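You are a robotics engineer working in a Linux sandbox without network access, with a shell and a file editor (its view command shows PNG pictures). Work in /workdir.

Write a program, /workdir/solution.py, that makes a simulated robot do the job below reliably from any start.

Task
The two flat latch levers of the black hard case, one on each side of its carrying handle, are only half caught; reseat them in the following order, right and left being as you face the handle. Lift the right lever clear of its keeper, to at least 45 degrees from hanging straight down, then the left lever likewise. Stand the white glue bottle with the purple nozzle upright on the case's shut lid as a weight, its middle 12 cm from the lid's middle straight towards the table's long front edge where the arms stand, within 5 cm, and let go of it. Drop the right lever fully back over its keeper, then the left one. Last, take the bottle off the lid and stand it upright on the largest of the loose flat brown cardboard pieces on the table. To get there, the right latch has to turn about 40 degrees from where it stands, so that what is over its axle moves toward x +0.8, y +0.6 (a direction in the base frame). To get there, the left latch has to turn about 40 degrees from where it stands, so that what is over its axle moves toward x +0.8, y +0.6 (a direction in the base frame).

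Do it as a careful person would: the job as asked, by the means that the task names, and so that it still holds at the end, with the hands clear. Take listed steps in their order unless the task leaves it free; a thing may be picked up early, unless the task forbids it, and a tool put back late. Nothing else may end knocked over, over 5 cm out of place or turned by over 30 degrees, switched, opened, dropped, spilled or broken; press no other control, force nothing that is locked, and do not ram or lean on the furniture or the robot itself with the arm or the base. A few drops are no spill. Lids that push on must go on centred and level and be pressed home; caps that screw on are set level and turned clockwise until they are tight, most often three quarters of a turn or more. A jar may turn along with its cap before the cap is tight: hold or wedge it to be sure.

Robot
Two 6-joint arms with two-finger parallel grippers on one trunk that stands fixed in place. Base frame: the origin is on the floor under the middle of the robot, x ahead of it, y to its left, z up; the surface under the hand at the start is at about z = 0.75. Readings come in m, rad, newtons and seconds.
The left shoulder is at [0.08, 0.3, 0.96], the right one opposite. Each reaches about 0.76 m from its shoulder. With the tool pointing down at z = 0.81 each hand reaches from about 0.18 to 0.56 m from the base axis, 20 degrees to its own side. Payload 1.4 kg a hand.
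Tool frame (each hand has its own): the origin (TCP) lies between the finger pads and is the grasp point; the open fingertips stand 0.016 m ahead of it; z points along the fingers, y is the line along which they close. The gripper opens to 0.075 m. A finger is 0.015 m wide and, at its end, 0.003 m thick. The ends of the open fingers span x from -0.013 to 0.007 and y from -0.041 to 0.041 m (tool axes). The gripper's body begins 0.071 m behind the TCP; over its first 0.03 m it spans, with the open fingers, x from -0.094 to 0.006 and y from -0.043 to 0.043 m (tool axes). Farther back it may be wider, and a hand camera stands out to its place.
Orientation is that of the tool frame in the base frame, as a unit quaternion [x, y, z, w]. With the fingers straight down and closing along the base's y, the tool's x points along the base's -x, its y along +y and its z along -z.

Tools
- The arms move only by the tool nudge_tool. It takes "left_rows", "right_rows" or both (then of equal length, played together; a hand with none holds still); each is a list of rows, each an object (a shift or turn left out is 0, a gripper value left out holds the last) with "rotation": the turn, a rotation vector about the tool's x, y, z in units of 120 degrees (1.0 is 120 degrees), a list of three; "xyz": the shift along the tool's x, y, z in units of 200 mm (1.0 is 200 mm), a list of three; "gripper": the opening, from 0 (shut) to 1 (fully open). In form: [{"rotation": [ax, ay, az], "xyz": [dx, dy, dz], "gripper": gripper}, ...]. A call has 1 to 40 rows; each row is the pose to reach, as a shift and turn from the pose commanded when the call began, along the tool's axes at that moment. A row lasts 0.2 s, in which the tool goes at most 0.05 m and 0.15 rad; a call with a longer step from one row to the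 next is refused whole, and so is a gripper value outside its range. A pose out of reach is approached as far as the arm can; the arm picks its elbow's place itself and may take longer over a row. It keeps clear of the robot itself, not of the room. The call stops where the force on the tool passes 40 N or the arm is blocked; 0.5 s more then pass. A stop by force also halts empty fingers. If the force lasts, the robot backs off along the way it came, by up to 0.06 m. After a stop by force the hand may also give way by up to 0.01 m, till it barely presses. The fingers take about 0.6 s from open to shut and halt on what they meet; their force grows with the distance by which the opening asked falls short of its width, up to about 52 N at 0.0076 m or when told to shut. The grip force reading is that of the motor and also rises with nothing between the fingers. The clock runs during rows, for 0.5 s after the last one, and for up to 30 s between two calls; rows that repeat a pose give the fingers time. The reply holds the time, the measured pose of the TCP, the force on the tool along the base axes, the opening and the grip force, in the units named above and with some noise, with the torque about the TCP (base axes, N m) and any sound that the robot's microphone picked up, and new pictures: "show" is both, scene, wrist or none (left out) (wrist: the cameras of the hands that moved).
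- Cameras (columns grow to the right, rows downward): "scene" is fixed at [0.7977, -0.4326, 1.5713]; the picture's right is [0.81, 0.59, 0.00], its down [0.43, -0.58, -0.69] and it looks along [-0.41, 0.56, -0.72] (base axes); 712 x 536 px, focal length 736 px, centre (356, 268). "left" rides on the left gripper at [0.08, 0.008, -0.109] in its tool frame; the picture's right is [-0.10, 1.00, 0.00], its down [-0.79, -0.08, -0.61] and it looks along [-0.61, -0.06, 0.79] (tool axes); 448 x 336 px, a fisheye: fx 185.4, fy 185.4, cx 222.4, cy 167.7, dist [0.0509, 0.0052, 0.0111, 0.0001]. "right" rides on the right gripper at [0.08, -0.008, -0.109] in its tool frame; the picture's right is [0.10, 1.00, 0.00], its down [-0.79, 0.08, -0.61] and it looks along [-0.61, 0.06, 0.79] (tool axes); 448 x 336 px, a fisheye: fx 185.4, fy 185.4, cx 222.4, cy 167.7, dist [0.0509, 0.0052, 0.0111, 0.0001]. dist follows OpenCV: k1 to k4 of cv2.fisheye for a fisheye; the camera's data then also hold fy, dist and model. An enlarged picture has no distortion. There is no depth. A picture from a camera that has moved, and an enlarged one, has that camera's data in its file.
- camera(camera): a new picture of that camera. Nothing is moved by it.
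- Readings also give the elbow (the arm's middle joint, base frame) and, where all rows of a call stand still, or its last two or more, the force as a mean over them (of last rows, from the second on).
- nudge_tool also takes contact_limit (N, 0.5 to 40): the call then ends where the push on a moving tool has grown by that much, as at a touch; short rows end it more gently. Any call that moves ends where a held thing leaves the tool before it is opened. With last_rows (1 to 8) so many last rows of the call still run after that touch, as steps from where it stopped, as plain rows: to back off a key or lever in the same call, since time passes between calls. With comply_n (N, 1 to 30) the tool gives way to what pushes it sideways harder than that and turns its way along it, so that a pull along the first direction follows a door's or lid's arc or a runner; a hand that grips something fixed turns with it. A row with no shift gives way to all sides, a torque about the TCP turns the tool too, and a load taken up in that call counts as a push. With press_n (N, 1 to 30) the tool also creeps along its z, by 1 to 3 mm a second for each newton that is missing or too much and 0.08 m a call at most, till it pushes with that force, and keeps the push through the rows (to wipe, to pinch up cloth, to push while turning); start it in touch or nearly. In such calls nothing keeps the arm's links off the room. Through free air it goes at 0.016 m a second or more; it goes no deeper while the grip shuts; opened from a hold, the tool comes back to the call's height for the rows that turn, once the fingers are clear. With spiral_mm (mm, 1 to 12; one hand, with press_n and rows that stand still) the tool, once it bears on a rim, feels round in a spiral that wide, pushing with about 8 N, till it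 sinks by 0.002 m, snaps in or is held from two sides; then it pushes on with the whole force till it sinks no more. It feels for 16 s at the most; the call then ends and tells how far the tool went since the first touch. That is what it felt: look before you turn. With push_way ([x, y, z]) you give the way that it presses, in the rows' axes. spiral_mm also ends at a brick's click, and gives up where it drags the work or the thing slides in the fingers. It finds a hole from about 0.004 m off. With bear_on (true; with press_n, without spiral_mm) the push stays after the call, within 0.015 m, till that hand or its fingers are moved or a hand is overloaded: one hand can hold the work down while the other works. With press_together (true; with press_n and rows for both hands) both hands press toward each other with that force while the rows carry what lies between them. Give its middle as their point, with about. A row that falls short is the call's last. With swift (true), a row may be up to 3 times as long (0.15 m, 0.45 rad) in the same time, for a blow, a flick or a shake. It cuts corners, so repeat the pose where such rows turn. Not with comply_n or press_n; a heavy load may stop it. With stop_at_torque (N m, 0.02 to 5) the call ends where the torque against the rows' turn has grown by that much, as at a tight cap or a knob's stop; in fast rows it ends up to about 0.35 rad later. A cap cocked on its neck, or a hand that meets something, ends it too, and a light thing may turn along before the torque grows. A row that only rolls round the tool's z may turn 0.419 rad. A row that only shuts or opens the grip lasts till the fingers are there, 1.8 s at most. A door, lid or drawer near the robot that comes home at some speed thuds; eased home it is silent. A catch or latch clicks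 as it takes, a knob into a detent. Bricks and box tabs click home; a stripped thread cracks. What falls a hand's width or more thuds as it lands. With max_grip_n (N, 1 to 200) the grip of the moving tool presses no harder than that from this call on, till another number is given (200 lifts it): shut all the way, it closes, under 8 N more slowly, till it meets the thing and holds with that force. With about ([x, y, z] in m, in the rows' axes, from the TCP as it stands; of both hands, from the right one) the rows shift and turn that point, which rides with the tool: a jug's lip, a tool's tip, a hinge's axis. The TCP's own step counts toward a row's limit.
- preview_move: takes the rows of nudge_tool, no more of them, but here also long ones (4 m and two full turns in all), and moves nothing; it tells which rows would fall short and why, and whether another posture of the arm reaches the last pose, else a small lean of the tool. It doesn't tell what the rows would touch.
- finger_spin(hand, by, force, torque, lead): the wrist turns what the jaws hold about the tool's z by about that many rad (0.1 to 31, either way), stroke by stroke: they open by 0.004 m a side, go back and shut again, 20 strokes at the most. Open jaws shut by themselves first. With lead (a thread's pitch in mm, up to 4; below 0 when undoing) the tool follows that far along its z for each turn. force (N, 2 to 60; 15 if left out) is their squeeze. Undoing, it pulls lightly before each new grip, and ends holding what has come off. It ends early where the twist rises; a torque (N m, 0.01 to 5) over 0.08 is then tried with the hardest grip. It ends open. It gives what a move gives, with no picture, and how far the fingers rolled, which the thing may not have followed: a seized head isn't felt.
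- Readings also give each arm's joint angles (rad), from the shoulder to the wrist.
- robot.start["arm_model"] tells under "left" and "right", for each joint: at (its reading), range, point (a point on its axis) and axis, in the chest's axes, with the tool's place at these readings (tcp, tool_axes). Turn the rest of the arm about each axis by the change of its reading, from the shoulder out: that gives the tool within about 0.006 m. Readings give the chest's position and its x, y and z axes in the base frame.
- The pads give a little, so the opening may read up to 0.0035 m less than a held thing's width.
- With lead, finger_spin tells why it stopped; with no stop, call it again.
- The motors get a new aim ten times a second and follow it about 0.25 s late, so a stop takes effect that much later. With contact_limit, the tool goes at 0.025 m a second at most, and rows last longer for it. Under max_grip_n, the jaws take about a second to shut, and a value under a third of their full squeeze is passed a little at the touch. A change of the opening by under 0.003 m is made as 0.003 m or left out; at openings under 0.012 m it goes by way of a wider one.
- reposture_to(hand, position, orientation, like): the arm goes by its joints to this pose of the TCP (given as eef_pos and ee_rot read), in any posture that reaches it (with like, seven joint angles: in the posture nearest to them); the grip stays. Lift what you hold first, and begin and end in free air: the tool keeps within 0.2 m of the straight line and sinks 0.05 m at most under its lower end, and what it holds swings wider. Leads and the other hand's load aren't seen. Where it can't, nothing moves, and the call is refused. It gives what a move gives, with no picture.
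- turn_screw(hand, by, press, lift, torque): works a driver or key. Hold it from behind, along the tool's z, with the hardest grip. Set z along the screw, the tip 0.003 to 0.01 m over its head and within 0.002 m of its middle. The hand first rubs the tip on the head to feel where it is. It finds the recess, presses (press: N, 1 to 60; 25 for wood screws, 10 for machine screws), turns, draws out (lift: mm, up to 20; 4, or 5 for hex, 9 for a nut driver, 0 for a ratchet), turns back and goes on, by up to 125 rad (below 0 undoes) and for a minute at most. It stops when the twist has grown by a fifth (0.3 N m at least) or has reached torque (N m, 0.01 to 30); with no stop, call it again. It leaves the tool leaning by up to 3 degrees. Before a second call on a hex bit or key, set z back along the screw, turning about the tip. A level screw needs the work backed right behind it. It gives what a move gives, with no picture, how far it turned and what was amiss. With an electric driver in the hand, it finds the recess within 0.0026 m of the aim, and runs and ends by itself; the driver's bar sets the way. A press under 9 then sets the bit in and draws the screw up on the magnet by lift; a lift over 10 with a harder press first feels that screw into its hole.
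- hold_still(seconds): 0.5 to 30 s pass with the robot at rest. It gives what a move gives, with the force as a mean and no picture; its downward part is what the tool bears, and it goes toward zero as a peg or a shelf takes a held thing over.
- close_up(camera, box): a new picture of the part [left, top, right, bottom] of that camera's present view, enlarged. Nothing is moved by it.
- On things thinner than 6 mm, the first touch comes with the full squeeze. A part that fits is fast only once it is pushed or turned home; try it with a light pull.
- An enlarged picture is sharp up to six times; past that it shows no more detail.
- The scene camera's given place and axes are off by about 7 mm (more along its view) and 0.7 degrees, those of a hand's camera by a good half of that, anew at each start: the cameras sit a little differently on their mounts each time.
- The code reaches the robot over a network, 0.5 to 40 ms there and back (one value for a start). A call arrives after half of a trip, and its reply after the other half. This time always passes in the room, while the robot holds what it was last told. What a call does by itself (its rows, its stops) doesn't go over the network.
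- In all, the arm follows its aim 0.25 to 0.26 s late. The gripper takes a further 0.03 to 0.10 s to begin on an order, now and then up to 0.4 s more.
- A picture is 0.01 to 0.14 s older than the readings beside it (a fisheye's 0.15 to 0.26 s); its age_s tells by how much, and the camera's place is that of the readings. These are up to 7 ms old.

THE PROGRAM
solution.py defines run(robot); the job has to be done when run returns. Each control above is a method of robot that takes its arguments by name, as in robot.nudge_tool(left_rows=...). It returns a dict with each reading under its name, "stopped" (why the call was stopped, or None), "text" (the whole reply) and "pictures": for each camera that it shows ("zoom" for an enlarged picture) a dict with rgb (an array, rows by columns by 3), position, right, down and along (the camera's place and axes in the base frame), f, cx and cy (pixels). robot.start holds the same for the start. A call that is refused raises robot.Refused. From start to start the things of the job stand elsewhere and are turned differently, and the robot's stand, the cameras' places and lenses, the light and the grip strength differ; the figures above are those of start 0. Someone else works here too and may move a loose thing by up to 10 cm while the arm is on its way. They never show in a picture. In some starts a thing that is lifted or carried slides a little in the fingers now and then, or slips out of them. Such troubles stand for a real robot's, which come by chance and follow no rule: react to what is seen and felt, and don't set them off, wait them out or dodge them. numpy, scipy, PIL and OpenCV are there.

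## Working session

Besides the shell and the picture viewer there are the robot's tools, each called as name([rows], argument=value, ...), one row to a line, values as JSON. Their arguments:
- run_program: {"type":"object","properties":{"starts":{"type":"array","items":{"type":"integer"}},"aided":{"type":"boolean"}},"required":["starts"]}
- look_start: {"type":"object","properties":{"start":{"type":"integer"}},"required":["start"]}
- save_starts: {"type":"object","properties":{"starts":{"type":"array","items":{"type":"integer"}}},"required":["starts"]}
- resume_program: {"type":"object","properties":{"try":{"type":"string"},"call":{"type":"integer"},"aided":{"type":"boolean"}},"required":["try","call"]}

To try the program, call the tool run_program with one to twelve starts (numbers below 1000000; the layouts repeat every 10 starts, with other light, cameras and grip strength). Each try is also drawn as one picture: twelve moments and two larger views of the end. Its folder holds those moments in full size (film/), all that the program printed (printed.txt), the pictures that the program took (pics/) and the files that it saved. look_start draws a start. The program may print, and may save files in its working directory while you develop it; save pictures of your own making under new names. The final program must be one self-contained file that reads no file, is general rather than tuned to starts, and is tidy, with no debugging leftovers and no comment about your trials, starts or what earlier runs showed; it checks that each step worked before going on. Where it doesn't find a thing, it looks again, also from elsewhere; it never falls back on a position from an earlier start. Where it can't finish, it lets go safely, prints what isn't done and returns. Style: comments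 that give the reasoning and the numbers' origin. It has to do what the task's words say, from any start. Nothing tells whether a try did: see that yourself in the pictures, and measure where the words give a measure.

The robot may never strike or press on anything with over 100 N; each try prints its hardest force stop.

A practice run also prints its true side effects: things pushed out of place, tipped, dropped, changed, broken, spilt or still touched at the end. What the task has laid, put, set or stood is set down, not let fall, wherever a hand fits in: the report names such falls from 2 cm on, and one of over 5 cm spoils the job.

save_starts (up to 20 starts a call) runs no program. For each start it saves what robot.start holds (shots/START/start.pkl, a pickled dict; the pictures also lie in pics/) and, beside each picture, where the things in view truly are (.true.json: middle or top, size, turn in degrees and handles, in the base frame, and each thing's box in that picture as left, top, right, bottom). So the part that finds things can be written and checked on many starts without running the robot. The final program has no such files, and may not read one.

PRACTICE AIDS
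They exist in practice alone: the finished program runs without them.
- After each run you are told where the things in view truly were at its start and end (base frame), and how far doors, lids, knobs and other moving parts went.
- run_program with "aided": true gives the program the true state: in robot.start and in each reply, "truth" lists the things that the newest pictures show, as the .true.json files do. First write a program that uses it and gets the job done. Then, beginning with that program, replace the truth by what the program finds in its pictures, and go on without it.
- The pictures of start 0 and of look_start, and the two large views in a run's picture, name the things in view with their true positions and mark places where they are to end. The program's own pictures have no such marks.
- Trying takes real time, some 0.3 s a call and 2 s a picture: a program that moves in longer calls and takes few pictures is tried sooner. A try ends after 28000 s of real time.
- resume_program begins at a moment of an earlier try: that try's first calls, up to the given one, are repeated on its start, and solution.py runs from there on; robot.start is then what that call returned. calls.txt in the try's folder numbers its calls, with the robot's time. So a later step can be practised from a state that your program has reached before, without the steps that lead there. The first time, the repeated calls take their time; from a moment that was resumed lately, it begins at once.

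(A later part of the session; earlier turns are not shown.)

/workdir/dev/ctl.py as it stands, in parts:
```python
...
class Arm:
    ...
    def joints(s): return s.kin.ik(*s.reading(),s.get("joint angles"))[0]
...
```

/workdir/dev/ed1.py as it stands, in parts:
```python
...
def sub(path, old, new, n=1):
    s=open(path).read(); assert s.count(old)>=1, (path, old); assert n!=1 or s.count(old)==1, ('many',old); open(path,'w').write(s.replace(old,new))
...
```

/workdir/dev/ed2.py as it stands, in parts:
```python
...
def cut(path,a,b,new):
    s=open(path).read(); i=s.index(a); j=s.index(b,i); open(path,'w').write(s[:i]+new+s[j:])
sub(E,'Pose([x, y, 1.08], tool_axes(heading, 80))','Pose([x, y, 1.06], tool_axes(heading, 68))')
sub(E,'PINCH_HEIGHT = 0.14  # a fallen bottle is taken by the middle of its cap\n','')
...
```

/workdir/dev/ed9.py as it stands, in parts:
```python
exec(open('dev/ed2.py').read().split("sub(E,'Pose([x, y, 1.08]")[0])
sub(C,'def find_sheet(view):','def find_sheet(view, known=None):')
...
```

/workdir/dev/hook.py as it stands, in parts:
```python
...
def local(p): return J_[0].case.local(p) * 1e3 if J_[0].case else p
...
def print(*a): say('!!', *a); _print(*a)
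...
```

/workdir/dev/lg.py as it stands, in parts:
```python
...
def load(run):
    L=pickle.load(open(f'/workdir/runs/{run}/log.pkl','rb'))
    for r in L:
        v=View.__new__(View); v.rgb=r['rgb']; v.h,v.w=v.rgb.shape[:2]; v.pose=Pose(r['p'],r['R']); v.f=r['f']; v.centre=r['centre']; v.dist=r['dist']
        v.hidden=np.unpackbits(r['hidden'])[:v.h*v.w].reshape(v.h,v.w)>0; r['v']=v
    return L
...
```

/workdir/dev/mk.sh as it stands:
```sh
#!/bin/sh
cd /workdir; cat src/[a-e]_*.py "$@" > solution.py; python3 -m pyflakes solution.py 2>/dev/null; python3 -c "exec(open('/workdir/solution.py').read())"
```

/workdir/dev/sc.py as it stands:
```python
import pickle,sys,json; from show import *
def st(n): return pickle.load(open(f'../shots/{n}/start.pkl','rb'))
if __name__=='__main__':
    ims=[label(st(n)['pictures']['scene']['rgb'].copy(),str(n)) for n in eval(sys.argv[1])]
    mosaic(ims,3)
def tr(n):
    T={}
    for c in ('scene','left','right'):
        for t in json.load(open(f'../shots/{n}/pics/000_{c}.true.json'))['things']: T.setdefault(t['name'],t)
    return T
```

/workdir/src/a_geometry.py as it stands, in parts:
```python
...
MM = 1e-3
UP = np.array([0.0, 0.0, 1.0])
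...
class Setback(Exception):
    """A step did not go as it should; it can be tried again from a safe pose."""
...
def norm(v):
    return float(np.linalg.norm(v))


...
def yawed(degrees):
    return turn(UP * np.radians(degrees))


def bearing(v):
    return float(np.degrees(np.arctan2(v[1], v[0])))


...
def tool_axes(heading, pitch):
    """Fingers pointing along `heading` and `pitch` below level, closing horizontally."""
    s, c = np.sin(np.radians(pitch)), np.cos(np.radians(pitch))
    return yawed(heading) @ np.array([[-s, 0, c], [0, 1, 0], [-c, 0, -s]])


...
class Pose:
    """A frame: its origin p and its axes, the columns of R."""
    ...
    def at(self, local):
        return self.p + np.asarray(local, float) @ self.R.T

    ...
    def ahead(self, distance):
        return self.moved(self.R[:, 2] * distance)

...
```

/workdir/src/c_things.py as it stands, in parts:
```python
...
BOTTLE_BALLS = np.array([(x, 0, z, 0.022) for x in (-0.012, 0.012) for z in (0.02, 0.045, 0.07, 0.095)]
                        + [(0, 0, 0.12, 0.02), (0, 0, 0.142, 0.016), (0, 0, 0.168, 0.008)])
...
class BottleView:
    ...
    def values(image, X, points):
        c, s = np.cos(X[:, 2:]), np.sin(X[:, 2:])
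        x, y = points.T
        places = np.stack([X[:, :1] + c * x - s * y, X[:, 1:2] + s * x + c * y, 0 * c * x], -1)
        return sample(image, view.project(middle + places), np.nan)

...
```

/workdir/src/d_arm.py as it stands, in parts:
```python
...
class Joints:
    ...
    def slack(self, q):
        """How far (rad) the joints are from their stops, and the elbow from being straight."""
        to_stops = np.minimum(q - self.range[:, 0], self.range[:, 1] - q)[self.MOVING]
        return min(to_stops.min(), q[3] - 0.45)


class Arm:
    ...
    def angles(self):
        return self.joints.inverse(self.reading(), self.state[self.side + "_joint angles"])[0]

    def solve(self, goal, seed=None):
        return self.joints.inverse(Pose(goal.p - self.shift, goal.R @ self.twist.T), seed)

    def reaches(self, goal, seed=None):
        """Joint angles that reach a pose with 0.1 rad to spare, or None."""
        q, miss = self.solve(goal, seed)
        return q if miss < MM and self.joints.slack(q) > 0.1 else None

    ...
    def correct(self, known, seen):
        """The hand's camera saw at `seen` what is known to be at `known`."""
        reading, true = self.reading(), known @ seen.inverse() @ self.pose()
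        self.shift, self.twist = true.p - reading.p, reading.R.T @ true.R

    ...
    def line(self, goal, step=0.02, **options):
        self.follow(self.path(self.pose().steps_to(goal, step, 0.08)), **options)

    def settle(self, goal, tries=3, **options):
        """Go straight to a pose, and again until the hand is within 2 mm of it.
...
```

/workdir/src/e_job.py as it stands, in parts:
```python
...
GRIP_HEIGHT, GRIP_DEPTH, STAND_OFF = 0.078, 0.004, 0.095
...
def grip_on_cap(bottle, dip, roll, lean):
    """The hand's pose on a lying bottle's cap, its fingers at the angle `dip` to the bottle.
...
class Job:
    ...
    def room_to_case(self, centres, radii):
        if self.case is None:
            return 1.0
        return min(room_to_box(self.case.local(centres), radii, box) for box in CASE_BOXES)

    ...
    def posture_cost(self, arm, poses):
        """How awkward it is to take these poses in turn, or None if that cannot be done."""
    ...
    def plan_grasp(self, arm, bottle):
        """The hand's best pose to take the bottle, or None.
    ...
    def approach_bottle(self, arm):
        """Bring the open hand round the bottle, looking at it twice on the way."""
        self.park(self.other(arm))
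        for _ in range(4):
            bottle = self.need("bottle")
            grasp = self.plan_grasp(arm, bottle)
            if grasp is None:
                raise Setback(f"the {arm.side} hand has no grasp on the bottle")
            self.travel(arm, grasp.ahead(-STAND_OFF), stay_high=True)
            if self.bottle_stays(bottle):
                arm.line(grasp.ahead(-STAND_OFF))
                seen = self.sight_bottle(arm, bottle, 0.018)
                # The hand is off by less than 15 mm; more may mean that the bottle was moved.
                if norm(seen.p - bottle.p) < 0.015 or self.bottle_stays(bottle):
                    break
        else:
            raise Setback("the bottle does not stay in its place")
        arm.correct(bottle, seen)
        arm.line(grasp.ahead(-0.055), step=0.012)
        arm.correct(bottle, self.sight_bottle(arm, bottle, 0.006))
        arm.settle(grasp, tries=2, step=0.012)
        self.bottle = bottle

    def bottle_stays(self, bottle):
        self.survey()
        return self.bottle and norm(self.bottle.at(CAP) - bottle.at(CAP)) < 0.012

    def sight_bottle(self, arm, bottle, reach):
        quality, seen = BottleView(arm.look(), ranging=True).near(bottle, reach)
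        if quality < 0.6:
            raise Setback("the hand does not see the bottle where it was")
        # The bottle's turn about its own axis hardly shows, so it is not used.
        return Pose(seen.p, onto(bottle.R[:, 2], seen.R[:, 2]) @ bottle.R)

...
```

View /workdir/view/a.png

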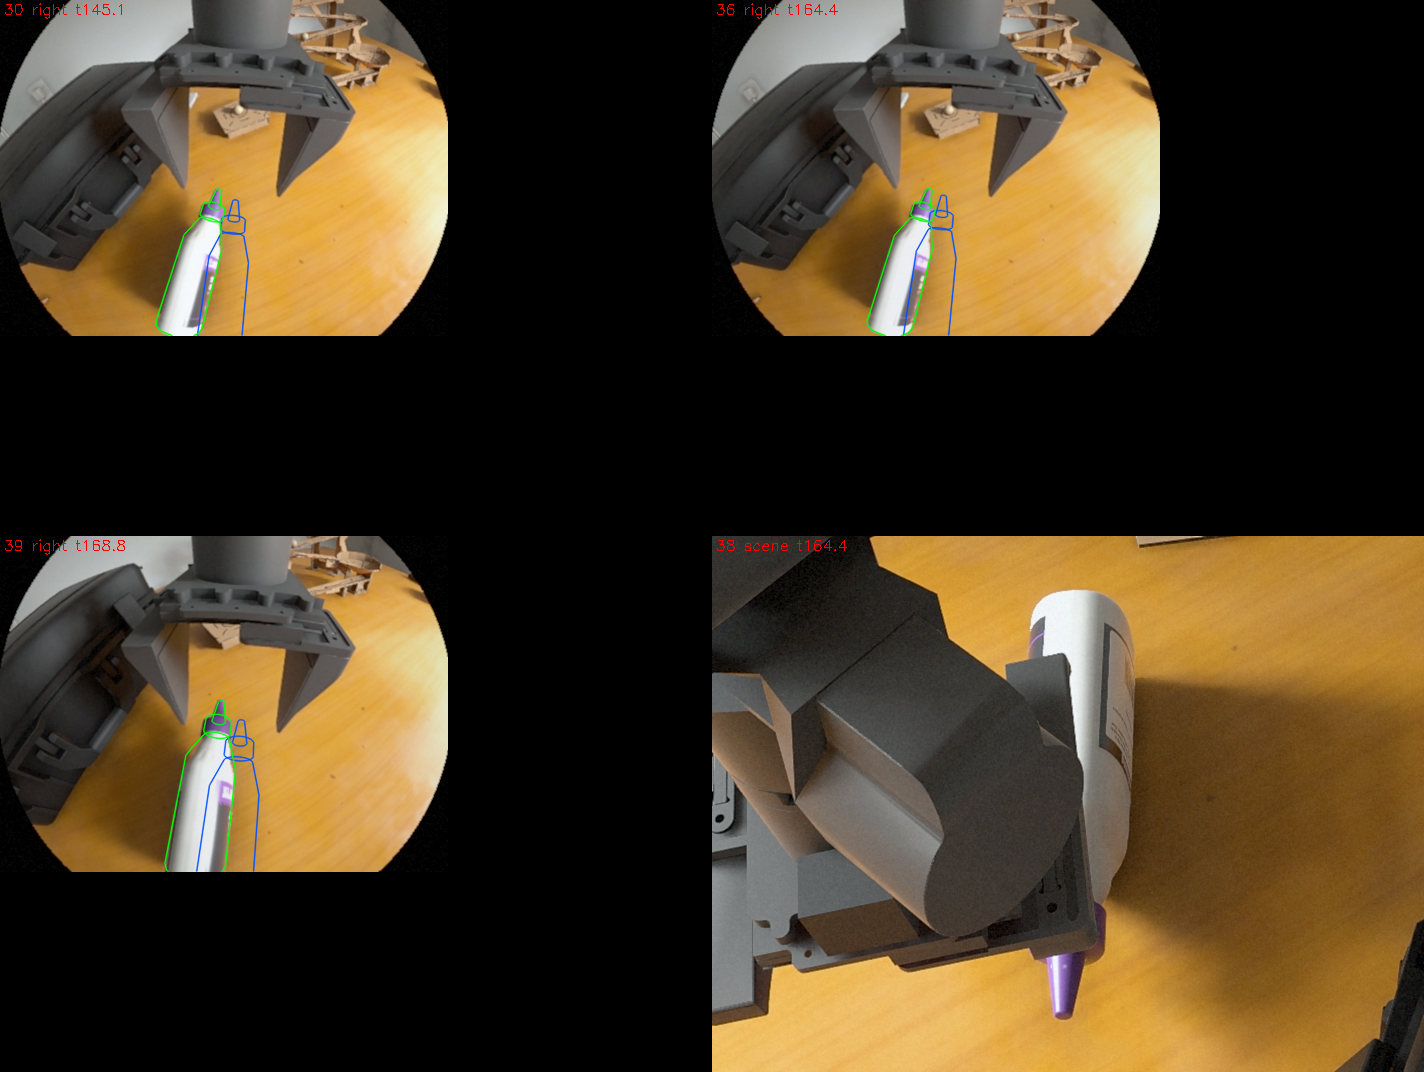

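```bash
cd /workdir; cat > dev/t37.py <<'E'
import glob,re,ast,numpy as np
for d in sorted(glob.glob('runs/0[12][0-9]_*/trace.txt')):
    T=open(d).read().splitlines(); prev=None; w=1; out=[]
    for i,l in enumerate(T):
        if m:=re.search(r' l #.* w ([\d.]+)',l): w=float(m.group(1))
        if 'TRUTH' in l and (m:=re.match(r' (\[.*?\]) (\[.*?\]|None) (\S+) (\S+) (\[.*?\]|None) (\[.*?\]|None)',l.split('TRUTH')[1])):
            t=[ast.literal_eval(g) for g in m.groups()]
            if prev:
                if t[1] and prev[1] and w>.07 and np.hypot(t[1][0]-prev[1][0],t[1][1]-prev[1][1])>.015: out.append(('bottle',i,prev[1],t[1]))
                for k in (4,5):
                    if t[k] and prev[k] and np.hypot(t[k][0]-prev[k][0],t[k][1]-prev[k][1])>.012: out.append((k,i,prev[k],t[k]))
            prev=t
    if out: print(d,out[:3])
E
python3 dev/t37.py | cut -c1-230; grep -l "held thing left" runs/*/trace.txt
```

```text
runs/014_start3/trace.txt [('bottle', 175, [0.479, -0.032, 0.839], [0.454, -0.033, 0.837]), ('bottle', 214, [0.462, -0.036, 0.839], [0.438, -0.037, 0.837])]
runs/017_start5/trace.txt [('bottle', 110, [0.645, 0.093, 0.942], [0.627, 0.101, 0.931]), ('bottle', 116, [0.627, 0.101, 0.931], [0.62, 0.119, 0.931])]
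runs/020_start9/trace.txt [(4, 37, [0.4, 0.072, 0.751], [0.492, 0.135, 0.751]), ('bottle', 39, [0.329, 0.053, 0.784], [0.317, 0.044, 0.771])]
runs/021_start2/trace.txt [(4, 35, [0.36, 0.166, 0.751], [0.375, 0.177, 0.751])]
runs/022_start6/trace.txt [('bottle', 39, [0.415, 0.079, 0.839], [0.483, 0.105, 0.771])]
runs/022_start9/trace.txt [(4, 37, [0.4, 0.072, 0.751], [0.412, 0.1, 0.751])]
runs/025_start2/trace.txt [('bottle', 119, [0.402, -0.158, 0.788], [0.475, -0.079, 0.869]), ('bottle', 130, [0.475, -0.079, 0.869], [0.458, -0.098, 0.846]), ('bottle', 131, [0.458, -0.098, 0.846], [0.475, -0.099, 0.861])]
runs/025_start24/trace.txt [('bottle', 112, [0.384, 0.113, 0.774], [0.397, 0.124, 0.773]), (4, 112, [0.38, 0.083, 0.751], [0.395, 0.095, 0.751])]
runs/014_start3/trace.txt
runs/017_start4/trace.txt
runs/021_start6/trace.txt
runs/025_start27/trace.txt
```

```bash
cd /workdir/dev; cat > t38.py <<'E'
from lg import *
from sc import st,tr
class Rb: pass
rb=Rb(); rb.start=st(27); J=Job(rb); L=load('025_start27'); a=J.arms['right']
np.set_printoptions(precision=2)
print(a.joints.range.T)
for i,sh in ((30,(13,-4,-12)),(36,(13,-4,-12)),(39,(-5.2,-16.3,-8.2))):
    P=Pose(*L[i]['tool']); a.shift=np.array(sh)*1e-3; q,m=a.solve(P); print(q,m,a.joints.slack(q),P.R[:,2],P.R[:,0])
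    for d in (.02,.04,.055): q,m=a.solve(P.ahead(d),q); print('   ',q,round(m,4))
E
python3 t38.py
```

```text
[[-2.58 -1.54  0.    0.03 -1.54  0.03 -2.06]
 [ 3.02  2.06  0.    3.05  1.54  3.11  2.06]]
[0.28 1.11 0.   0.51 1.37 1.41 0.85] 5.954593364679753e-05 0.056278487638977415 [ 0.11  0.19 -0.97] [-0.85  0.53  0.01]
    [0.28 1.11 0.   0.58 1.29 1.41 0.85] 0.0
    [0.29 1.12 0.   0.63 1.23 1.41 0.86] 0.0
    [0.29 1.14 0.   0.66 1.18 1.41 0.86] 0.0
[0.27 1.12 0.   0.5  1.38 1.41 0.84] 6.35481891548166e-05 0.052723970151211386 [ 0.09  0.19 -0.98] [-0.85  0.53  0.03]
    [0.28 1.11 0.   0.59 1.3  1.41 0.85] 0.0
    [0.29 1.12 0.   0.64 1.24 1.41 0.85] 0.0001
    [0.29 1.14 0.   0.67 1.19 1.41 0.86] 0.0
[0.3  1.33 0.   0.24 1.35 1.41 0.88] 0.0017694662072139124 -0.2100888772935829 [ 0.15  0.21 -0.97] [-0.85  0.53 -0.01]
    [0.3  1.37 0.   0.24 1.32 1.41 0.88] 0.0016
    [0.31 1.41 0.   0.24 1.28 1.42 0.89] 0.0019
    [0.31 1.44 0.   0.24 1.24 1.42 0.9 ] 0.0024
```

```bash
cd /workdir/dev; cat > t39.py <<'E'
from lg import *
from sc import st,tr
from multiprocessing import Pool
class Rb: pass
rb=Rb(); rb.start=st(2); J=Job(rb); J.case=Pose([.6285,.0435,.75],yawed(35))
flat=np.array([[0,0,1],[1,0,0],[0,1,0]],float)
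def anygrasp(b,opts):
    for a in J.arms.values():
        for g in opts(b):
            if J.posture_cost(a,(g.ahead(-STAND_OFF),g.ahead(-.017))) is not None: return True
    return False
def caps(b): return (grip_on_cap(b,d,r,l) for d,r,l in product((90,110,70,130,45),(180,0),(0,20,-20)))
def body(b):
    for r,l,t in product((0,180),(0,),(90,70,110,50,130)):
        R=tool_axes(bearing(-b.R[:,2]),t)@yawed(r); yield Pose(b.at([0,0,.08])+UP*.004,R)
def f(a):
    x,y,yaw=a; R=yawed(yaw)@flat; b=Pose(np.array([x,y,.771])-R[:,2]*.0875,R)
    if J.room_to_case(b.at(BOTTLE_BALLS[:,:3]),BOTTLE_BALLS[:,3])<-.003: return ' '
    if any(J.plan_grasp(a,b) for a in J.arms.values()): return 'O'
    if anygrasp(b,caps): return 'c'
    if anygrasp(b,body): return 'b'
    return '.'
xs=np.arange(.3,.61,.05); ys=np.arange(.2,-.21,-.08); yaws=range(0,360,30)
with Pool(2) as p: r=np.array(p.map(f,list(product(xs,ys,yaws)))).reshape(len(xs),len(ys),-1)
print('     ',*['y=%5.2f      '%y for y in ys])
for x,row in zip(xs[::-1],r[::-1]): print('%.2f '%x,*['|'+''.join(c) for c in row])
print({c:int((r==c).sum()) for c in 'Ocb.'})
E
time python3 t39.py
```

```text
      y= 0.20       y= 0.12       y= 0.04       y=-0.04       y=-0.12       y=-0.20      
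0.60  |             |             |             |   ..O    .. |bbb.OOOOOO.b |ccc.OOOOOOcc
0.55  |             |             |   ..     .. |ccccOOOOOOOc |cccOOOOOOOOc |cccOOOOOOOOc
0.50  |             |   ..     .. |bbbb.OOOOOO. |cccOOOOOOOOc |cccOOOOOOOOO |ccOOOOOOOOOO
0.45  | bOOO  OOObb |bbcOOOOOOOOb |cccOOOOOOOOO |ccOOOOOOOOOO |ccOOOOOOOOOO |OOOOOOOOOOOO
0.40  |cOOOOOOOOOOc |ccOOOOOOOOOc |ccOOOOOOOOOO |OOOOOOOOOOOO |OOOOOOOOOOOO |OOOOOOOOOOOO
0.35  |OOOOOccOOOOO |OOOOOccOOOOO |OOOOOccOOOOO |OOOOOccOOOOO |OOOOOccOOOOO |OOOOOcOcOOOO
0.30  |OOOOOcccOOOO |OOOOOcccOOOO |OOOOOcccOOOO |OOOOOcccOOOO |OOOOOcccOOOO |OOOOOcccOOOO
{'O': 303, 'c': 72, 'b': 14, '.': 17}
real	0m34.208s
user	1m4.848s
sys	0m0.020s
```

```bash
cd /workdir; cat > dev/ed10.py <<'E'
exec(open('dev/ed2.py').read().split("sub(E,'Pose([x, y, 1.08]")[0])
D='src/d_arm.py'
sub(D,'''    def reaches(self, goal, seed=None):
        """Joint angles that reach a pose with 0.1 rad to spare, or None."""
        q, miss = self.solve(goal, seed)
        return q if miss < MM and self.joints.slack(q) > 0.1 else None''','''    def reaches(self, goal, seed=None, spare=0.1):
        """Joint angles that reach a pose with some slack (rad) to spare, or None."""
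        q, miss = self.solve(goal, seed)
        return q if miss < MM and self.joints.slack(q) > spare else None''')
cut(E,'''        arm.correct(bottle, seen)
        arm.line(grasp.ahead(-0.055)''','''    def bottle_stays''','''        arm.correct(bottle, seen)
        self.bottle = bottle
        for _ in range(3):
            if arm.reaches(grasp, arm.angles(), spare=0) is None:
                break
            arm.line(grasp.ahead(-0.055), step=0.012)
            seen = self.sight_bottle(arm, bottle, 0.006)
            arm.correct(bottle, seen)
            # The open fingers leave 17 mm on each side of the body.
            if norm(seen.local(grasp.p) - bottle.local(grasp.p)) < 0.012:
                return arm.settle(grasp, tries=2, step=0.012)
        raise Setback(f"the {arm.side} hand does not come square to the bottle")

''')
E
python3 dev/ed10.py; dev/mk.sh dev/hook.py; sed -n '/def approach_bottle/,/def bottle_stays/p' src/e_job.py
```

```text
    def approach_bottle(self, arm):
        """Bring the open hand round the bottle, looking at it twice on the way."""
        self.park(self.other(arm))
        for _ in range(4):
            bottle = self.need("bottle")
            grasp = self.plan_grasp(arm, bottle)
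            if grasp is None:
                raise Setback(f"the {arm.side} hand has no grasp on the bottle")
            self.travel(arm, grasp.ahead(-STAND_OFF), stay_high=True)
            if self.bottle_stays(bottle):
                arm.line(grasp.ahead(-STAND_OFF))
                seen = self.sight_bottle(arm, bottle, 0.018)
                # The hand is off by less than 15 mm; more may mean that the bottle was moved.
                if norm(seen.p - bottle.p) < 0.015 or self.bottle_stays(bottle):
                    break
        else:
            raise Setback("the bottle does not stay in its place")
        arm.correct(bottle, seen)
        self.bottle = bottle
        for _ in range(3):
            if arm.reaches(grasp, arm.angles(), spare=0) is None:
                break
            arm.line(grasp.ahead(-0.055), step=0.012)
            seen = self.sight_bottle(arm, bottle, 0.006)
            arm.correct(bottle, seen)
            # The open fingers leave 17 mm on each side of the body.
            if norm(seen.local(grasp.p) - bottle.local(grasp.p)) < 0.012:
                return arm.settle(grasp, tries=2, step=0.012)
        raise Setback(f"the {arm.side} hand does not come square to the bottle")

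    def bottle_stays(self, bottle):
```

run_program(starts=[1001,2342,30473,4564,55605,6786,70897,8918,91029,101130], aided=true)

```text
start 1001: the program ran to its end; ended at 309 s after 191 calls; force stops 0; side effects: none; picture: runs/026_start1001/film.png
truly, at the start (base frame, m): right latch middle [0.736, -0.008, 0.86], turned to 19.6 degrees (shut 0.0, open 70.0); left latch middle [0.603, 0.182, 0.86], turned to 19.6 degrees (shut 0.0, open 70.0); glue bottle middle [0.513, -0.086, 0.837], turned -48.0 degrees; case lid middle [0.819, 0.192, 0.898], turned to 0.4 degrees (shut 0.0, open 112.0); cardboard sheet middle [0.37, 0.197, 0.751], turned -70.0 degrees; pencil middle [0.53, 0.39, 0.754], turned -70.0 degrees; cardboard offcut middle [0.521, 0.571, 0.751], turned -130.0 degrees; pen pot middle [0.66, 0.51, 0.799], turned -90.0 degrees; carrying handle middle [0.677, 0.092, 0.793], turned to 0.0 degrees (shut 0.0, open 90.0); cardboard offcut middle [0.441, 0.669, 0.751], turned -65.0 degrees; craft stick middle [0.545, -0.65, 0.751], turned -78.0 degrees; wooden ball middle [0.774, -0.142, 0.778], turned -90.0 degrees; eraser middle [0.565, 0.685, 0.756], turned -105.0 degrees; case computer middle [0.821, 0.193, 0.806], turned -55.0 degrees
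truly, at the end (base frame, m): right latch middle [0.742, -0.004, 0.856], turned to -0.0 degrees (shut 0.0, open 70.0); left latch middle [0.609, 0.187, 0.856], turned to -0.0 degrees (shut 0.0, open 70.0); glue bottle middle [0.373, 0.197, 0.84], turned -64.0 degrees; case lid middle [0.819, 0.192, 0.898], turned to 0.2 degrees (shut 0.0, open 112.0); cardboard sheet middle [0.37, 0.197, 0.751], turned -70.0 degrees; cardboard offcut middle [0.441, 0.669, 0.751], turned -65.0 degrees; cardboard offcut middle [0.521, 0.571, 0.751], turned -130.0 degrees; pencil middle [0.53, 0.39, 0.754], turned -70.0 degrees; craft stick middle [0.545, -0.65, 0.751], turned -78.0 degrees
truly, parts that move: right latch turns from 0 (shut) to 70 (open) degrees: 19.6 at the start, 0 to 51.4 on the way, -0 at the end; left latch turns from 0 (shut) to 70 (open) degrees: 19.6 at the start, -0 to 58.8 on the way, -0 at the end; case lid turns from 0 (shut) to 112 (open) degrees: 0.4 at the start, 0.2 to 0.5 on the way, 0.2 at the end; carrying handle turns from 0 (shut) to 90 (open) degrees: 0 at the start, 0 to 0 on the way, -0 at the end
Setback in 'stand the bottle on the cardboard': stopped in row 5 (left hand): the held thing left the tool
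The job is done.

start 2342: the program ran to its end; ended at 192 s after 128 calls; force stops 0; side effects: none; picture: runs/026_start2342/film.png
truly, at the start (base frame, m): right latch middle [0.686, -0.058, 0.86], turned to 19.6 degrees (shut 0.0, open 70.0); left latch middle [0.553, 0.132, 0.86], turned to 19.6 degrees (shut 0.0, open 70.0); glue bottle middle [0.478, -0.051, 0.837], turned -91.0 degrees; case lid middle [0.769, 0.142, 0.898], turned to 0.4 degrees (shut 0.0, open 112.0); cardboard sheet middle [0.36, 0.166, 0.751], turned -25.0 degrees; pencil middle [0.48, 0.34, 0.754], turned -70.0 degrees; cardboard offcut middle [0.471, 0.521, 0.751], turned -130.0 degrees; pen pot middle [0.61, 0.46, 0.799], turned -90.0 degrees; cardboard offcut middle [0.391, 0.619, 0.751], turned -65.0 degrees; carrying handle middle [0.627, 0.042, 0.793], turned to 0.0 degrees (shut 0.0, open 90.0); wooden ball middle [0.724, -0.192, 0.778], turned -90.0 degrees; eraser middle [0.515, 0.635, 0.756], turned -105.0 degrees; mug middle [0.63, 0.62, 0.797], turned 40.0 degrees; case computer middle [0.771, 0.143, 0.806], turned -55.0 degrees; wooden ball middle [0.805, -0.407, 0.86], turned 89.0 degrees; craft stick middle [0.495, -0.7, 0.751], turned -78.0 degrees
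truly, at the end (base frame, m): right latch middle [0.693, -0.054, 0.856], turned to -0.0 degrees (shut 0.0, open 70.0); left latch middle [0.559, 0.137, 0.856], turned to -0.0 degrees (shut 0.0, open 70.0); glue bottle middle [0.365, 0.171, 0.84], turned -71.0 degrees; case lid middle [0.769, 0.142, 0.898], turned to 0.2 degrees (shut 0.0, open 112.0); cardboard sheet middle [0.36, 0.166, 0.751], turned -24.0 degrees; cardboard offcut middle [0.391, 0.619, 0.751], turned -65.0 degrees; cardboard offcut middle [0.471, 0.521, 0.751], turned -130.0 degrees; pencil middle [0.48, 0.34, 0.754], turned -70.0 degrees; eraser middle [0.515, 0.635, 0.756], turned -105.0 degrees; craft stick middle [0.495, -0.7, 0.751], turned -78.0 degrees; pen pot middle [0.61, 0.46, 0.799], turned -90.0 degrees; mug middle [0.63, 0.62, 0.797], turned 40.0 degrees
truly, parts that move: right latch turns from 0 (shut) to 70 (open) degrees: 19.6 at the start, -0 to 56.8 on the way, -0 at the end; left latch turns from 0 (shut) to 70 (open) degrees: 19.6 at the start, -0 to 60.2 on the way, -0 at the end; case lid turns from 0 (shut) to 112 (open) degrees: 0.4 at the start, 0.1 to 0.5 on the way, 0.2 at the end; carrying handle turns from 0 (shut) to 90 (open) degrees: 0 at the start, 0 to 0 on the way, -0 at the end
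The job is done.

start 30473: the program ran to its end; ended at 200 s after 125 calls; force stops 0; side effects: none; picture: runs/026_start30473/film.png
truly, at the start (base frame, m): right latch middle [0.686, -0.058, 0.86], turned to 19.6 degrees (shut 0.0, open 70.0); left latch middle [0.553, 0.132, 0.86], turned to 19.6 degrees (shut 0.0, open 70.0); glue bottle middle [0.466, -0.081, 0.837], turned 88.0 degrees; case lid middle [0.769, 0.142, 0.898], turned to 0.4 degrees (shut 0.0, open 112.0); cardboard sheet middle [0.407, 0.131, 0.751], turned -1.0 degrees; pencil middle [0.48, 0.34, 0.754], turned -70.0 degrees; cardboard offcut middle [0.471, 0.521, 0.751], turned -130.0 degrees; pen pot middle [0.61, 0.46, 0.799], turned -90.0 degrees; cardboard offcut middle [0.391, 0.619, 0.751], turned -65.0 degrees; carrying handle middle [0.627, 0.042, 0.793], turned to 0.0 degrees (shut 0.0, open 90.0); wooden ball middle [0.724, -0.192, 0.778], turned -90.0 degrees; eraser middle [0.515, 0.635, 0.756], turned -105.0 degrees; mug middle [0.63, 0.62, 0.797], turned 40.0 degrees; case computer middle [0.771, 0.143, 0.806], turned -55.0 degrees; wooden ball middle [0.805, -0.407, 0.86], turned 89.0 degrees; craft stick middle [0.495, -0.7, 0.751], turned -78.0 degrees
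truly, at the end (base frame, m): right latch middle [0.693, -0.054, 0.856], turned to -0.0 degrees (shut 0.0, open 70.0); left latch middle [0.559, 0.137, 0.856], turned to -0.0 degrees (shut 0.0, open 70.0); glue bottle middle [0.402, 0.128, 0.84], turned 117.0 degrees; case lid middle [0.769, 0.142, 0.898], turned to 0.2 degrees (shut 0.0, open 112.0); cardboard sheet middle [0.407, 0.131, 0.751], turned -1.0 degrees; cardboard offcut middle [0.391, 0.619, 0.751], turned -65.0 degrees; cardboard offcut middle [0.471, 0.521, 0.751], turned -130.0 degrees; pencil middle [0.48, 0.34, 0.754], turned -70.0 degrees; eraser middle [0.515, 0.635, 0.756], turned -105.0 degrees; craft stick middle [0.495, -0.7, 0.751], turned -78.0 degrees; pen pot middle [0.61, 0.46, 0.799], turned -90.0 degrees; mug middle [0.63, 0.62, 0.797], turned 40.0 degrees
truly, parts that move: right latch turns from 0 (shut) to 70 (open) degrees: 19.6 at the start, -0 to 60.2 on the way, -0 at the end; left latch turns from 0 (shut) to 70 (open) degrees: 19.6 at the start, -0 to 60.6 on the way, -0 at the end; case lid turns from 0 (shut) to 112 (open) degrees: 0.4 at the start, 0.1 to 0.5 on the way, 0.2 at the end; carrying handle turns from 0 (shut) to 90 (open) degrees: 0 at the start, 0 to 0 on the way, -0 at the end
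The job is done.

start 4564: the program ran to its end; ended at 205 s after 130 calls; force stops 0; side effects: none; picture: runs/026_start4564/film.png
truly, at the start (base frame, m): right latch middle [0.686, -0.058, 0.86], turned to 19.6 degrees (shut 0.0, open 70.0); left latch middle [0.553, 0.132, 0.86], turned to 19.6 degrees (shut 0.0, open 70.0); glue bottle middle [0.47, -0.12, 0.837], turned -90.0 degrees; case lid middle [0.769, 0.142, 0.898], turned to 0.4 degrees (shut 0.0, open 112.0); cardboard sheet middle [0.377, 0.081, 0.751], turned -127.0 degrees; pencil middle [0.48, 0.34, 0.754], turned -70.0 degrees; cardboard offcut middle [0.471, 0.521, 0.751], turned -130.0 degrees; pen pot middle [0.61, 0.46, 0.799], turned -90.0 degrees; cardboard offcut middle [0.391, 0.619, 0.751], turned -65.0 degrees; carrying handle middle [0.627, 0.042, 0.793], turned to 0.0 degrees (shut 0.0, open 90.0); wooden ball middle [0.724, -0.192, 0.778], turned -90.0 degrees; eraser middle [0.515, 0.635, 0.756], turned -105.0 degrees; mug middle [0.63, 0.62, 0.797], turned 40.0 degrees; case computer middle [0.771, 0.143, 0.806], turned -55.0 degrees; wooden ball middle [0.805, -0.407, 0.86], turned 89.0 degrees; craft stick middle [0.495, -0.7, 0.751], turned -78.0 degrees
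truly, at the end (base frame, m): right latch middle [0.693, -0.054, 0.856], turned to -0.0 degrees (shut 0.0, open 70.0); left latch middle [0.559, 0.137, 0.856], turned to -0.0 degrees (shut 0.0, open 70.0); glue bottle middle [0.384, 0.081, 0.84], turned -61.0 degrees; case lid middle [0.769, 0.142, 0.898], turned to 0.2 degrees (shut 0.0, open 112.0); cardboard sheet middle [0.377, 0.081, 0.751], turned -127.0 degrees; cardboard offcut middle [0.391, 0.619, 0.751], turned -65.0 degrees; cardboard offcut middle [0.471, 0.521, 0.751], turned -130.0 degrees; pencil middle [0.48, 0.34, 0.754], turned -70.0 degrees; eraser middle [0.515, 0.635, 0.756], turned -105.0 degrees; craft stick middle [0.495, -0.7, 0.751], turned -78.0 degrees; pen pot middle [0.61, 0.46, 0.799], turned -90.0 degrees
truly, parts that move: right latch turns from 0 (shut) to 70 (open) degrees: 19.6 at the start, -0 to 56.4 on the way, -0 at the end; left latch turns from 0 (shut) to 70 (open) degrees: 19.6 at the start, -0 to 64.1 on the way, -0 at the end; case lid turns from 0 (shut) to 112 (open) degrees: 0.4 at the start, 0.1 to 0.5 on the way, 0.2 at the end; carrying handle turns from 0 (shut) to 90 (open) degrees: 0 at the start, 0 to 0 on the way, -0 at the end
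The job is done.

start 55605: the program ran to its end; ended at 197 s after 124 calls; force stops 0; side effects: none; picture: runs/026_start55605/film.png
truly, at the start (base frame, m): right latch middle [0.686, -0.108, 0.86], turned to 19.6 degrees (shut 0.0, open 70.0); left latch middle [0.553, 0.082, 0.86], turned to 19.6 degrees (shut 0.0, open 70.0); glue bottle middle [0.463, -0.164, 0.837], turned -168.0 degrees; case lid middle [0.769, 0.092, 0.898], turned to 0.4 degrees (shut 0.0, open 112.0); cardboard sheet middle [0.321, -0.047, 0.751], turned -54.0 degrees; pencil middle [0.48, 0.29, 0.754], turned -70.0 degrees; cardboard offcut middle [0.471, 0.471, 0.751], turned -130.0 degrees; pen pot middle [0.61, 0.41, 0.799], turned -90.0 degrees; cardboard offcut middle [0.391, 0.569, 0.751], turned -65.0 degrees; eraser middle [0.515, 0.585, 0.756], turned -105.0 degrees; wooden ball middle [0.724, -0.242, 0.778], turned -90.0 degrees; mug middle [0.63, 0.57, 0.797], turned 40.0 degrees; carrying handle middle [0.627, -0.008, 0.793], turned to 0.0 degrees (shut 0.0, open 90.0); wooden ball middle [0.805, -0.457, 0.86], turned 89.0 degrees; case computer middle [0.771, 0.093, 0.806], turned -55.0 degrees
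truly, at the end (base frame, m): right latch middle [0.693, -0.104, 0.856], turned to -0.0 degrees (shut 0.0, open 70.0); left latch middle [0.559, 0.087, 0.856], turned to -0.0 degrees (shut 0.0, open 70.0); glue bottle middle [0.327, -0.048, 0.84], turned 113.0 degrees; case lid middle [0.769, 0.092, 0.898], turned to 0.2 degrees (shut 0.0, open 112.0); cardboard sheet middle [0.321, -0.047, 0.751], turned -54.0 degrees; cardboard offcut middle [0.391, 0.569, 0.751], turned -65.0 degrees; cardboard offcut middle [0.471, 0.471, 0.751], turned -130.0 degrees; eraser middle [0.515, 0.585, 0.756], turned -105.0 degrees; pencil middle [0.48, 0.29, 0.754], turned -70.0 degrees; craft stick middle [0.495, -0.75, 0.751], turned -78.0 degrees; pen pot middle [0.61, 0.41, 0.799], turned -90.0 degrees; mug middle [0.63, 0.57, 0.797], turned 40.0 degrees
truly, parts that move: right latch turns from 0 (shut) to 70 (open) degrees: 19.6 at the start, -0 to 60.2 on the way, -0 at the end; left latch turns from 0 (shut) to 70 (open) degrees: 19.6 at the start, -0 to 59.1 on the way, -0 at the end; case lid turns from 0 (shut) to 112 (open) degrees: 0.4 at the start, 0.1 to 0.5 on the way, 0.2 at the end; carrying handle turns from 0 (shut) to 90 (open) degrees: 0 at the start, 0 to 0 on the way, -0 at the end
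The job is done.

start 6786: the program ran to its end; ended at 196 s after 124 calls; force stops 0; side effects: none; picture: runs/026_start6786/film.png
truly, at the start (base frame, m): right latch middle [0.686, -0.058, 0.86], turned to 19.6 degrees (shut 0.0, open 70.0); left latch middle [0.553, 0.132, 0.86], turned to 19.6 degrees (shut 0.0, open 70.0); glue bottle middle [0.47, -0.12, 0.837], turned -90.0 degrees; case lid middle [0.769, 0.142, 0.898], turned to 0.4 degrees (shut 0.0, open 112.0); cardboard sheet middle [0.288, 0.067, 0.751], turned -136.0 degrees; pencil middle [0.48, 0.34, 0.754], turned -70.0 degrees; cardboard offcut middle [0.471, 0.521, 0.751], turned -130.0 degrees; pen pot middle [0.61, 0.46, 0.799], turned -90.0 degrees; cardboard offcut middle [0.391, 0.619, 0.751], turned -65.0 degrees; carrying handle middle [0.627, 0.042, 0.793], turned to 0.0 degrees (shut 0.0, open 90.0); wooden ball middle [0.724, -0.192, 0.778], turned -90.0 degrees; eraser middle [0.515, 0.635, 0.756], turned -105.0 degrees; mug middle [0.63, 0.62, 0.797], turned 40.0 degrees; case computer middle [0.771, 0.143, 0.806], turned -55.0 degrees; wooden ball middle [0.805, -0.407, 0.86], turned 89.0 degrees; craft stick middle [0.495, -0.7, 0.751], turned -78.0 degrees
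truly, at the end (base frame, m): right latch middle [0.693, -0.054, 0.856], turned to -0.0 degrees (shut 0.0, open 70.0); left latch middle [0.559, 0.137, 0.856], turned to -0.0 degrees (shut 0.0, open 70.0); glue bottle middle [0.29, 0.063, 0.84], turned -83.0 degrees; case lid middle [0.769, 0.142, 0.898], turned to 0.2 degrees (shut 0.0, open 112.0); cardboard sheet middle [0.288, 0.067, 0.751], turned -136.0 degrees; cardboard offcut middle [0.391, 0.619, 0.751], turned -65.0 degrees; cardboard offcut middle [0.471, 0.521, 0.751], turned -130.0 degrees; eraser middle [0.515, 0.635, 0.756], turned -105.0 degrees; craft stick middle [0.495, -0.7, 0.751], turned -78.0 degrees; pen pot middle [0.61, 0.46, 0.799], turned -90.0 degrees
truly, parts that move: right latch turns from 0 (shut) to 70 (open) degrees: 19.6 at the start, -0 to 56.4 on the way, -0 at the end; left latch turns from 0 (shut) to 70 (open) degrees: 19.6 at the start, -0 to 61.7 on the way, -0 at the end; case lid turns from 0 (shut) to 112 (open) degrees: 0.4 at the start, 0.1 to 0.5 on the way, 0.2 at the end; carrying handle turns from 0 (shut) to 90 (open) degrees: 0 at the start, 0 to 0 on the way, -0 at the end
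The job is done.

start 70897: the program ran to its end; ended at 208 s after 128 calls; force stops 0; side effects: none; picture: runs/026_start70897/film.png
truly, at the start (base frame, m): right latch middle [0.686, -0.058, 0.86], turned to 19.6 degrees (shut 0.0, open 70.0); left latch middle [0.553, 0.132, 0.86], turned to 19.6 degrees (shut 0.0, open 70.0); glue bottle middle [0.463, -0.125, 0.837], turned -83.0 degrees; case lid middle [0.769, 0.142, 0.898], turned to 0.4 degrees (shut 0.0, open 112.0); cardboard sheet middle [0.336, 0.129, 0.751], turned 157.0 degrees; pencil middle [0.48, 0.34, 0.754], turned -70.0 degrees; cardboard offcut middle [0.471, 0.521, 0.751], turned -130.0 degrees; pen pot middle [0.61, 0.46, 0.799], turned -90.0 degrees; cardboard offcut middle [0.391, 0.619, 0.751], turned -65.0 degrees; carrying handle middle [0.627, 0.042, 0.793], turned to 0.0 degrees (shut 0.0, open 90.0); wooden ball middle [0.724, -0.192, 0.778], turned -90.0 degrees; eraser middle [0.515, 0.635, 0.756], turned -105.0 degrees; mug middle [0.63, 0.62, 0.797], turned 40.0 degrees; case computer middle [0.771, 0.143, 0.806], turned -55.0 degrees; wooden ball middle [0.805, -0.407, 0.86], turned 89.0 degrees; craft stick middle [0.495, -0.7, 0.751], turned -78.0 degrees
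truly, at the end (base frame, m): right latch middle [0.693, -0.054, 0.856], turned to -0.0 degrees (shut 0.0, open 70.0); left latch middle [0.559, 0.137, 0.856], turned to -0.0 degrees (shut 0.0, open 70.0); glue bottle middle [0.337, 0.126, 0.84], turned -68.0 degrees; case lid middle [0.769, 0.142, 0.898], turned to 0.2 degrees (shut 0.0, open 112.0); cardboard sheet middle [0.336, 0.129, 0.751], turned 157.0 degrees; cardboard offcut middle [0.391, 0.619, 0.751], turned -65.0 degrees; cardboard offcut middle [0.471, 0.521, 0.751], turned -130.0 degrees; pencil middle [0.48, 0.34, 0.754], turned -70.0 degrees; eraser middle [0.515, 0.635, 0.756], turned -105.0 degrees; craft stick middle [0.495, -0.7, 0.751], turned -78.0 degrees; pen pot middle [0.61, 0.46, 0.799], turned -90.0 degrees; mug middle [0.63, 0.62, 0.797], turned 40.0 degrees
truly, parts that move: right latch turns from 0 (shut) to 70 (open) degrees: 19.6 at the start, -0 to 52.8 on the way, -0 at the end; left latch turns from 0 (shut) to 70 (open) degrees: 19.6 at the start, -0 to 56.7 on the way, -0 at the end; case lid turns from 0 (shut) to 112 (open) degrees: 0.4 at the start, 0.1 to 0.5 on the way, 0.2 at the end; carrying handle turns from 0 (shut) to 90 (open) degrees: 0 at the start, 0 to 0 on the way, -0 at the end
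The job is done.

start 8918: the program ran to its end; ended at 195 s after 128 calls; force stops 0; side effects: none; picture: runs/026_start8918/film.png
truly, at the start (base frame, m): right latch middle [0.686, -0.108, 0.86], turned to 19.6 degrees (shut 0.0, open 70.0); left latch middle [0.553, 0.082, 0.86], turned to 19.6 degrees (shut 0.0, open 70.0); glue bottle middle [0.472, -0.147, 0.837], turned 87.0 degrees; case lid middle [0.769, 0.092, 0.898], turned to 0.4 degrees (shut 0.0, open 112.0); cardboard sheet middle [0.304, 0.049, 0.751], turned -38.0 degrees; pencil middle [0.48, 0.29, 0.754], turned -70.0 degrees; cardboard offcut middle [0.471, 0.471, 0.751], turned -130.0 degrees; pen pot middle [0.61, 0.41, 0.799], turned -90.0 degrees; cardboard offcut middle [0.391, 0.569, 0.751], turned -65.0 degrees; eraser middle [0.515, 0.585, 0.756], turned -105.0 degrees; wooden ball middle [0.724, -0.242, 0.778], turned -90.0 degrees; mug middle [0.63, 0.57, 0.797], turned 40.0 degrees; carrying handle middle [0.627, -0.008, 0.793], turned to 0.0 degrees (shut 0.0, open 90.0); case computer middle [0.771, 0.093, 0.806], turned -55.0 degrees; wooden ball middle [0.805, -0.457, 0.86], turned 89.0 degrees
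truly, at the end (base frame, m): right latch middle [0.693, -0.104, 0.856], turned to 0.0 degrees (shut 0.0, open 70.0); left latch middle [0.559, 0.087, 0.856], turned to 0.0 degrees (shut 0.0, open 70.0); glue bottle middle [0.31, 0.046, 0.84], turned 96.0 degrees; case lid middle [0.769, 0.092, 0.898], turned to 0.2 degrees (shut 0.0, open 112.0); cardboard sheet middle [0.304, 0.049, 0.751], turned -38.0 degrees; cardboard offcut middle [0.391, 0.569, 0.751], turned -65.0 degrees; cardboard offcut middle [0.471, 0.471, 0.751], turned -130.0 degrees; eraser middle [0.515, 0.585, 0.756], turned -105.0 degrees; pencil middle [0.48, 0.29, 0.754], turned -70.0 degrees; pen pot middle [0.61, 0.41, 0.799], turned -90.0 degrees; craft stick middle [0.495, -0.75, 0.751], turned -78.0 degrees; mug middle [0.63, 0.57, 0.797], turned 40.0 degrees
truly, parts that move: right latch turns from 0 (shut) to 70 (open) degrees: 19.6 at the start, -0 to 57.3 on the way, 0 at the end; left latch turns from 0 (shut) to 70 (open) degrees: 19.6 at the start, -0 to 56.2 on the way, 0 at the end; case lid turns from 0 (shut) to 112 (open) degrees: 0.4 at the start, 0 to 0.5 on the way, 0.2 at the end; carrying handle turns from 0 (shut) to 90 (open) degrees: 0 at the start, 0 to 0 on the way, -0 at the end
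The left camera's place could not be checked; the given one is used.
The job is done.

start 91029: the program ran to its end; ended at 202 s after 127 calls; force stops 0; side effects: none; picture: runs/026_start91029/film.png
truly, at the start (base frame, m): right latch middle [0.686, -0.108, 0.86], turned to 19.6 degrees (shut 0.0, open 70.0); left latch middle [0.553, 0.082, 0.86], turned to 19.6 degrees (shut 0.0, open 70.0); glue bottle middle [0.463, -0.113, 0.837], turned 84.0 degrees; case lid middle [0.769, 0.092, 0.898], turned to 0.4 degrees (shut 0.0, open 112.0); cardboard sheet middle [0.4, 0.072, 0.751], turned -56.0 degrees; pencil middle [0.48, 0.29, 0.754], turned -70.0 degrees; cardboard offcut middle [0.471, 0.471, 0.751], turned -130.0 degrees; pen pot middle [0.61, 0.41, 0.799], turned -90.0 degrees; cardboard offcut middle [0.391, 0.569, 0.751], turned -65.0 degrees; eraser middle [0.515, 0.585, 0.756], turned -105.0 degrees; wooden ball middle [0.724, -0.242, 0.778], turned -90.0 degrees; mug middle [0.63, 0.57, 0.797], turned 40.0 degrees; carrying handle middle [0.627, -0.008, 0.793], turned to 0.0 degrees (shut 0.0, open 90.0); case computer middle [0.771, 0.093, 0.806], turned -55.0 degrees; wooden ball middle [0.805, -0.457, 0.86], turned 89.0 degrees
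truly, at the end (base frame, m): right latch middle [0.693, -0.104, 0.856], turned to 0.0 degrees (shut 0.0, open 70.0); left latch middle [0.559, 0.087, 0.856], turned to -0.0 degrees (shut 0.0, open 70.0); glue bottle middle [0.402, 0.073, 0.84], turned 118.0 degrees; case lid middle [0.769, 0.092, 0.898], turned to 0.2 degrees (shut 0.0, open 112.0); cardboard sheet middle [0.4, 0.072, 0.751], turned -56.0 degrees; cardboard offcut middle [0.391, 0.569, 0.751], turned -65.0 degrees; cardboard offcut middle [0.471, 0.471, 0.751], turned -130.0 degrees; eraser middle [0.515, 0.585, 0.756], turned -105.0 degrees; pencil middle [0.48, 0.29, 0.754], turned -70.0 degrees; pen pot middle [0.61, 0.41, 0.799], turned -90.0 degrees; craft stick middle [0.495, -0.75, 0.751], turned -78.0 degrees; mug middle [0.63, 0.57, 0.797], turned 40.0 degrees
truly, parts that move: right latch turns from 0 (shut) to 70 (open) degrees: 19.6 at the start, -0 to 56.5 on the way, 0 at the end; left latch turns from 0 (shut) to 70 (open) degrees: 19.6 at the start, -0 to 58.7 on the way, -0 at the end; case lid turns from 0 (shut) to 112 (open) degrees: 0.4 at the start, 0.1 to 0.5 on the way, 0.2 at the end; carrying handle turns from 0 (shut) to 90 (open) degrees: 0 at the start, 0 to 0 on the way, -0 at the end
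The job is done.

start 101130: the program ran to its end; ended at 243 s after 148 calls; force stops 0; side effects: none; picture: runs/026_start101130/film.png
truly, at the start (base frame, m): right latch middle [0.686, -0.058, 0.86], turned to 19.6 degrees (shut 0.0, open 70.0); left latch middle [0.553, 0.132, 0.86], turned to 19.6 degrees (shut 0.0, open 70.0); glue bottle middle [0.47, -0.139, 0.837], turned -101.0 degrees; case lid middle [0.769, 0.142, 0.898], turned to 0.4 degrees (shut 0.0, open 112.0); cardboard sheet middle [0.305, 0.034, 0.751], turned 157.0 degrees; pencil middle [0.48, 0.34, 0.754], turned -70.0 degrees; cardboard offcut middle [0.471, 0.521, 0.751], turned -130.0 degrees; pen pot middle [0.61, 0.46, 0.799], turned -90.0 degrees; cardboard offcut middle [0.391, 0.619, 0.751], turned -65.0 degrees; carrying handle middle [0.627, 0.042, 0.793], turned to 0.0 degrees (shut 0.0, open 90.0); wooden ball middle [0.724, -0.192, 0.778], turned -90.0 degrees; eraser middle [0.515, 0.635, 0.756], turned -105.0 degrees; mug middle [0.63, 0.62, 0.797], turned 40.0 degrees; case computer middle [0.771, 0.143, 0.806], turned -55.0 degrees; wooden ball middle [0.805, -0.407, 0.86], turned 89.0 degrees; craft stick middle [0.495, -0.7, 0.751], turned -78.0 degrees
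truly, at the end (base frame, m): right latch middle [0.693, -0.054, 0.856], turned to -0.0 degrees (shut 0.0, open 70.0); left latch middle [0.559, 0.137, 0.856], turned to -0.0 degrees (shut 0.0, open 70.0); glue bottle middle [0.307, 0.034, 0.84], turned -91.0 degrees; case lid middle [0.769, 0.142, 0.898], turned to 0.2 degrees (shut 0.0, open 112.0); cardboard sheet middle [0.305, 0.034, 0.751], turned 157.0 degrees; cardboard offcut middle [0.391, 0.619, 0.751], turned -65.0 degrees; cardboard offcut middle [0.471, 0.521, 0.751], turned -130.0 degrees; pencil middle [0.48, 0.34, 0.754], turned -70.0 degrees; eraser middle [0.515, 0.635, 0.756], turned -105.0 degrees; craft stick middle [0.495, -0.7, 0.751], turned -78.0 degrees; pen pot middle [0.61, 0.46, 0.799], turned -90.0 degrees; mug middle [0.63, 0.62, 0.797], turned 40.0 degrees
truly, parts that move: right latch turns from 0 (shut) to 70 (open) degrees: 19.6 at the start, -0 to 56.1 on the way, -0 at the end; left latch turns from 0 (shut) to 70 (open) degrees: 19.6 at the start, -0 to 58.8 on the way, -0 at the end; case lid turns from 0 (shut) to 112 (open) degrees: 0.4 at the start, 0 to 0.5 on the way, 0.2 at the end; carrying handle turns from 0 (shut) to 90 (open) degrees: 0 at the start, 0 to 0 on the way, -0 at the end
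The job is done.
```

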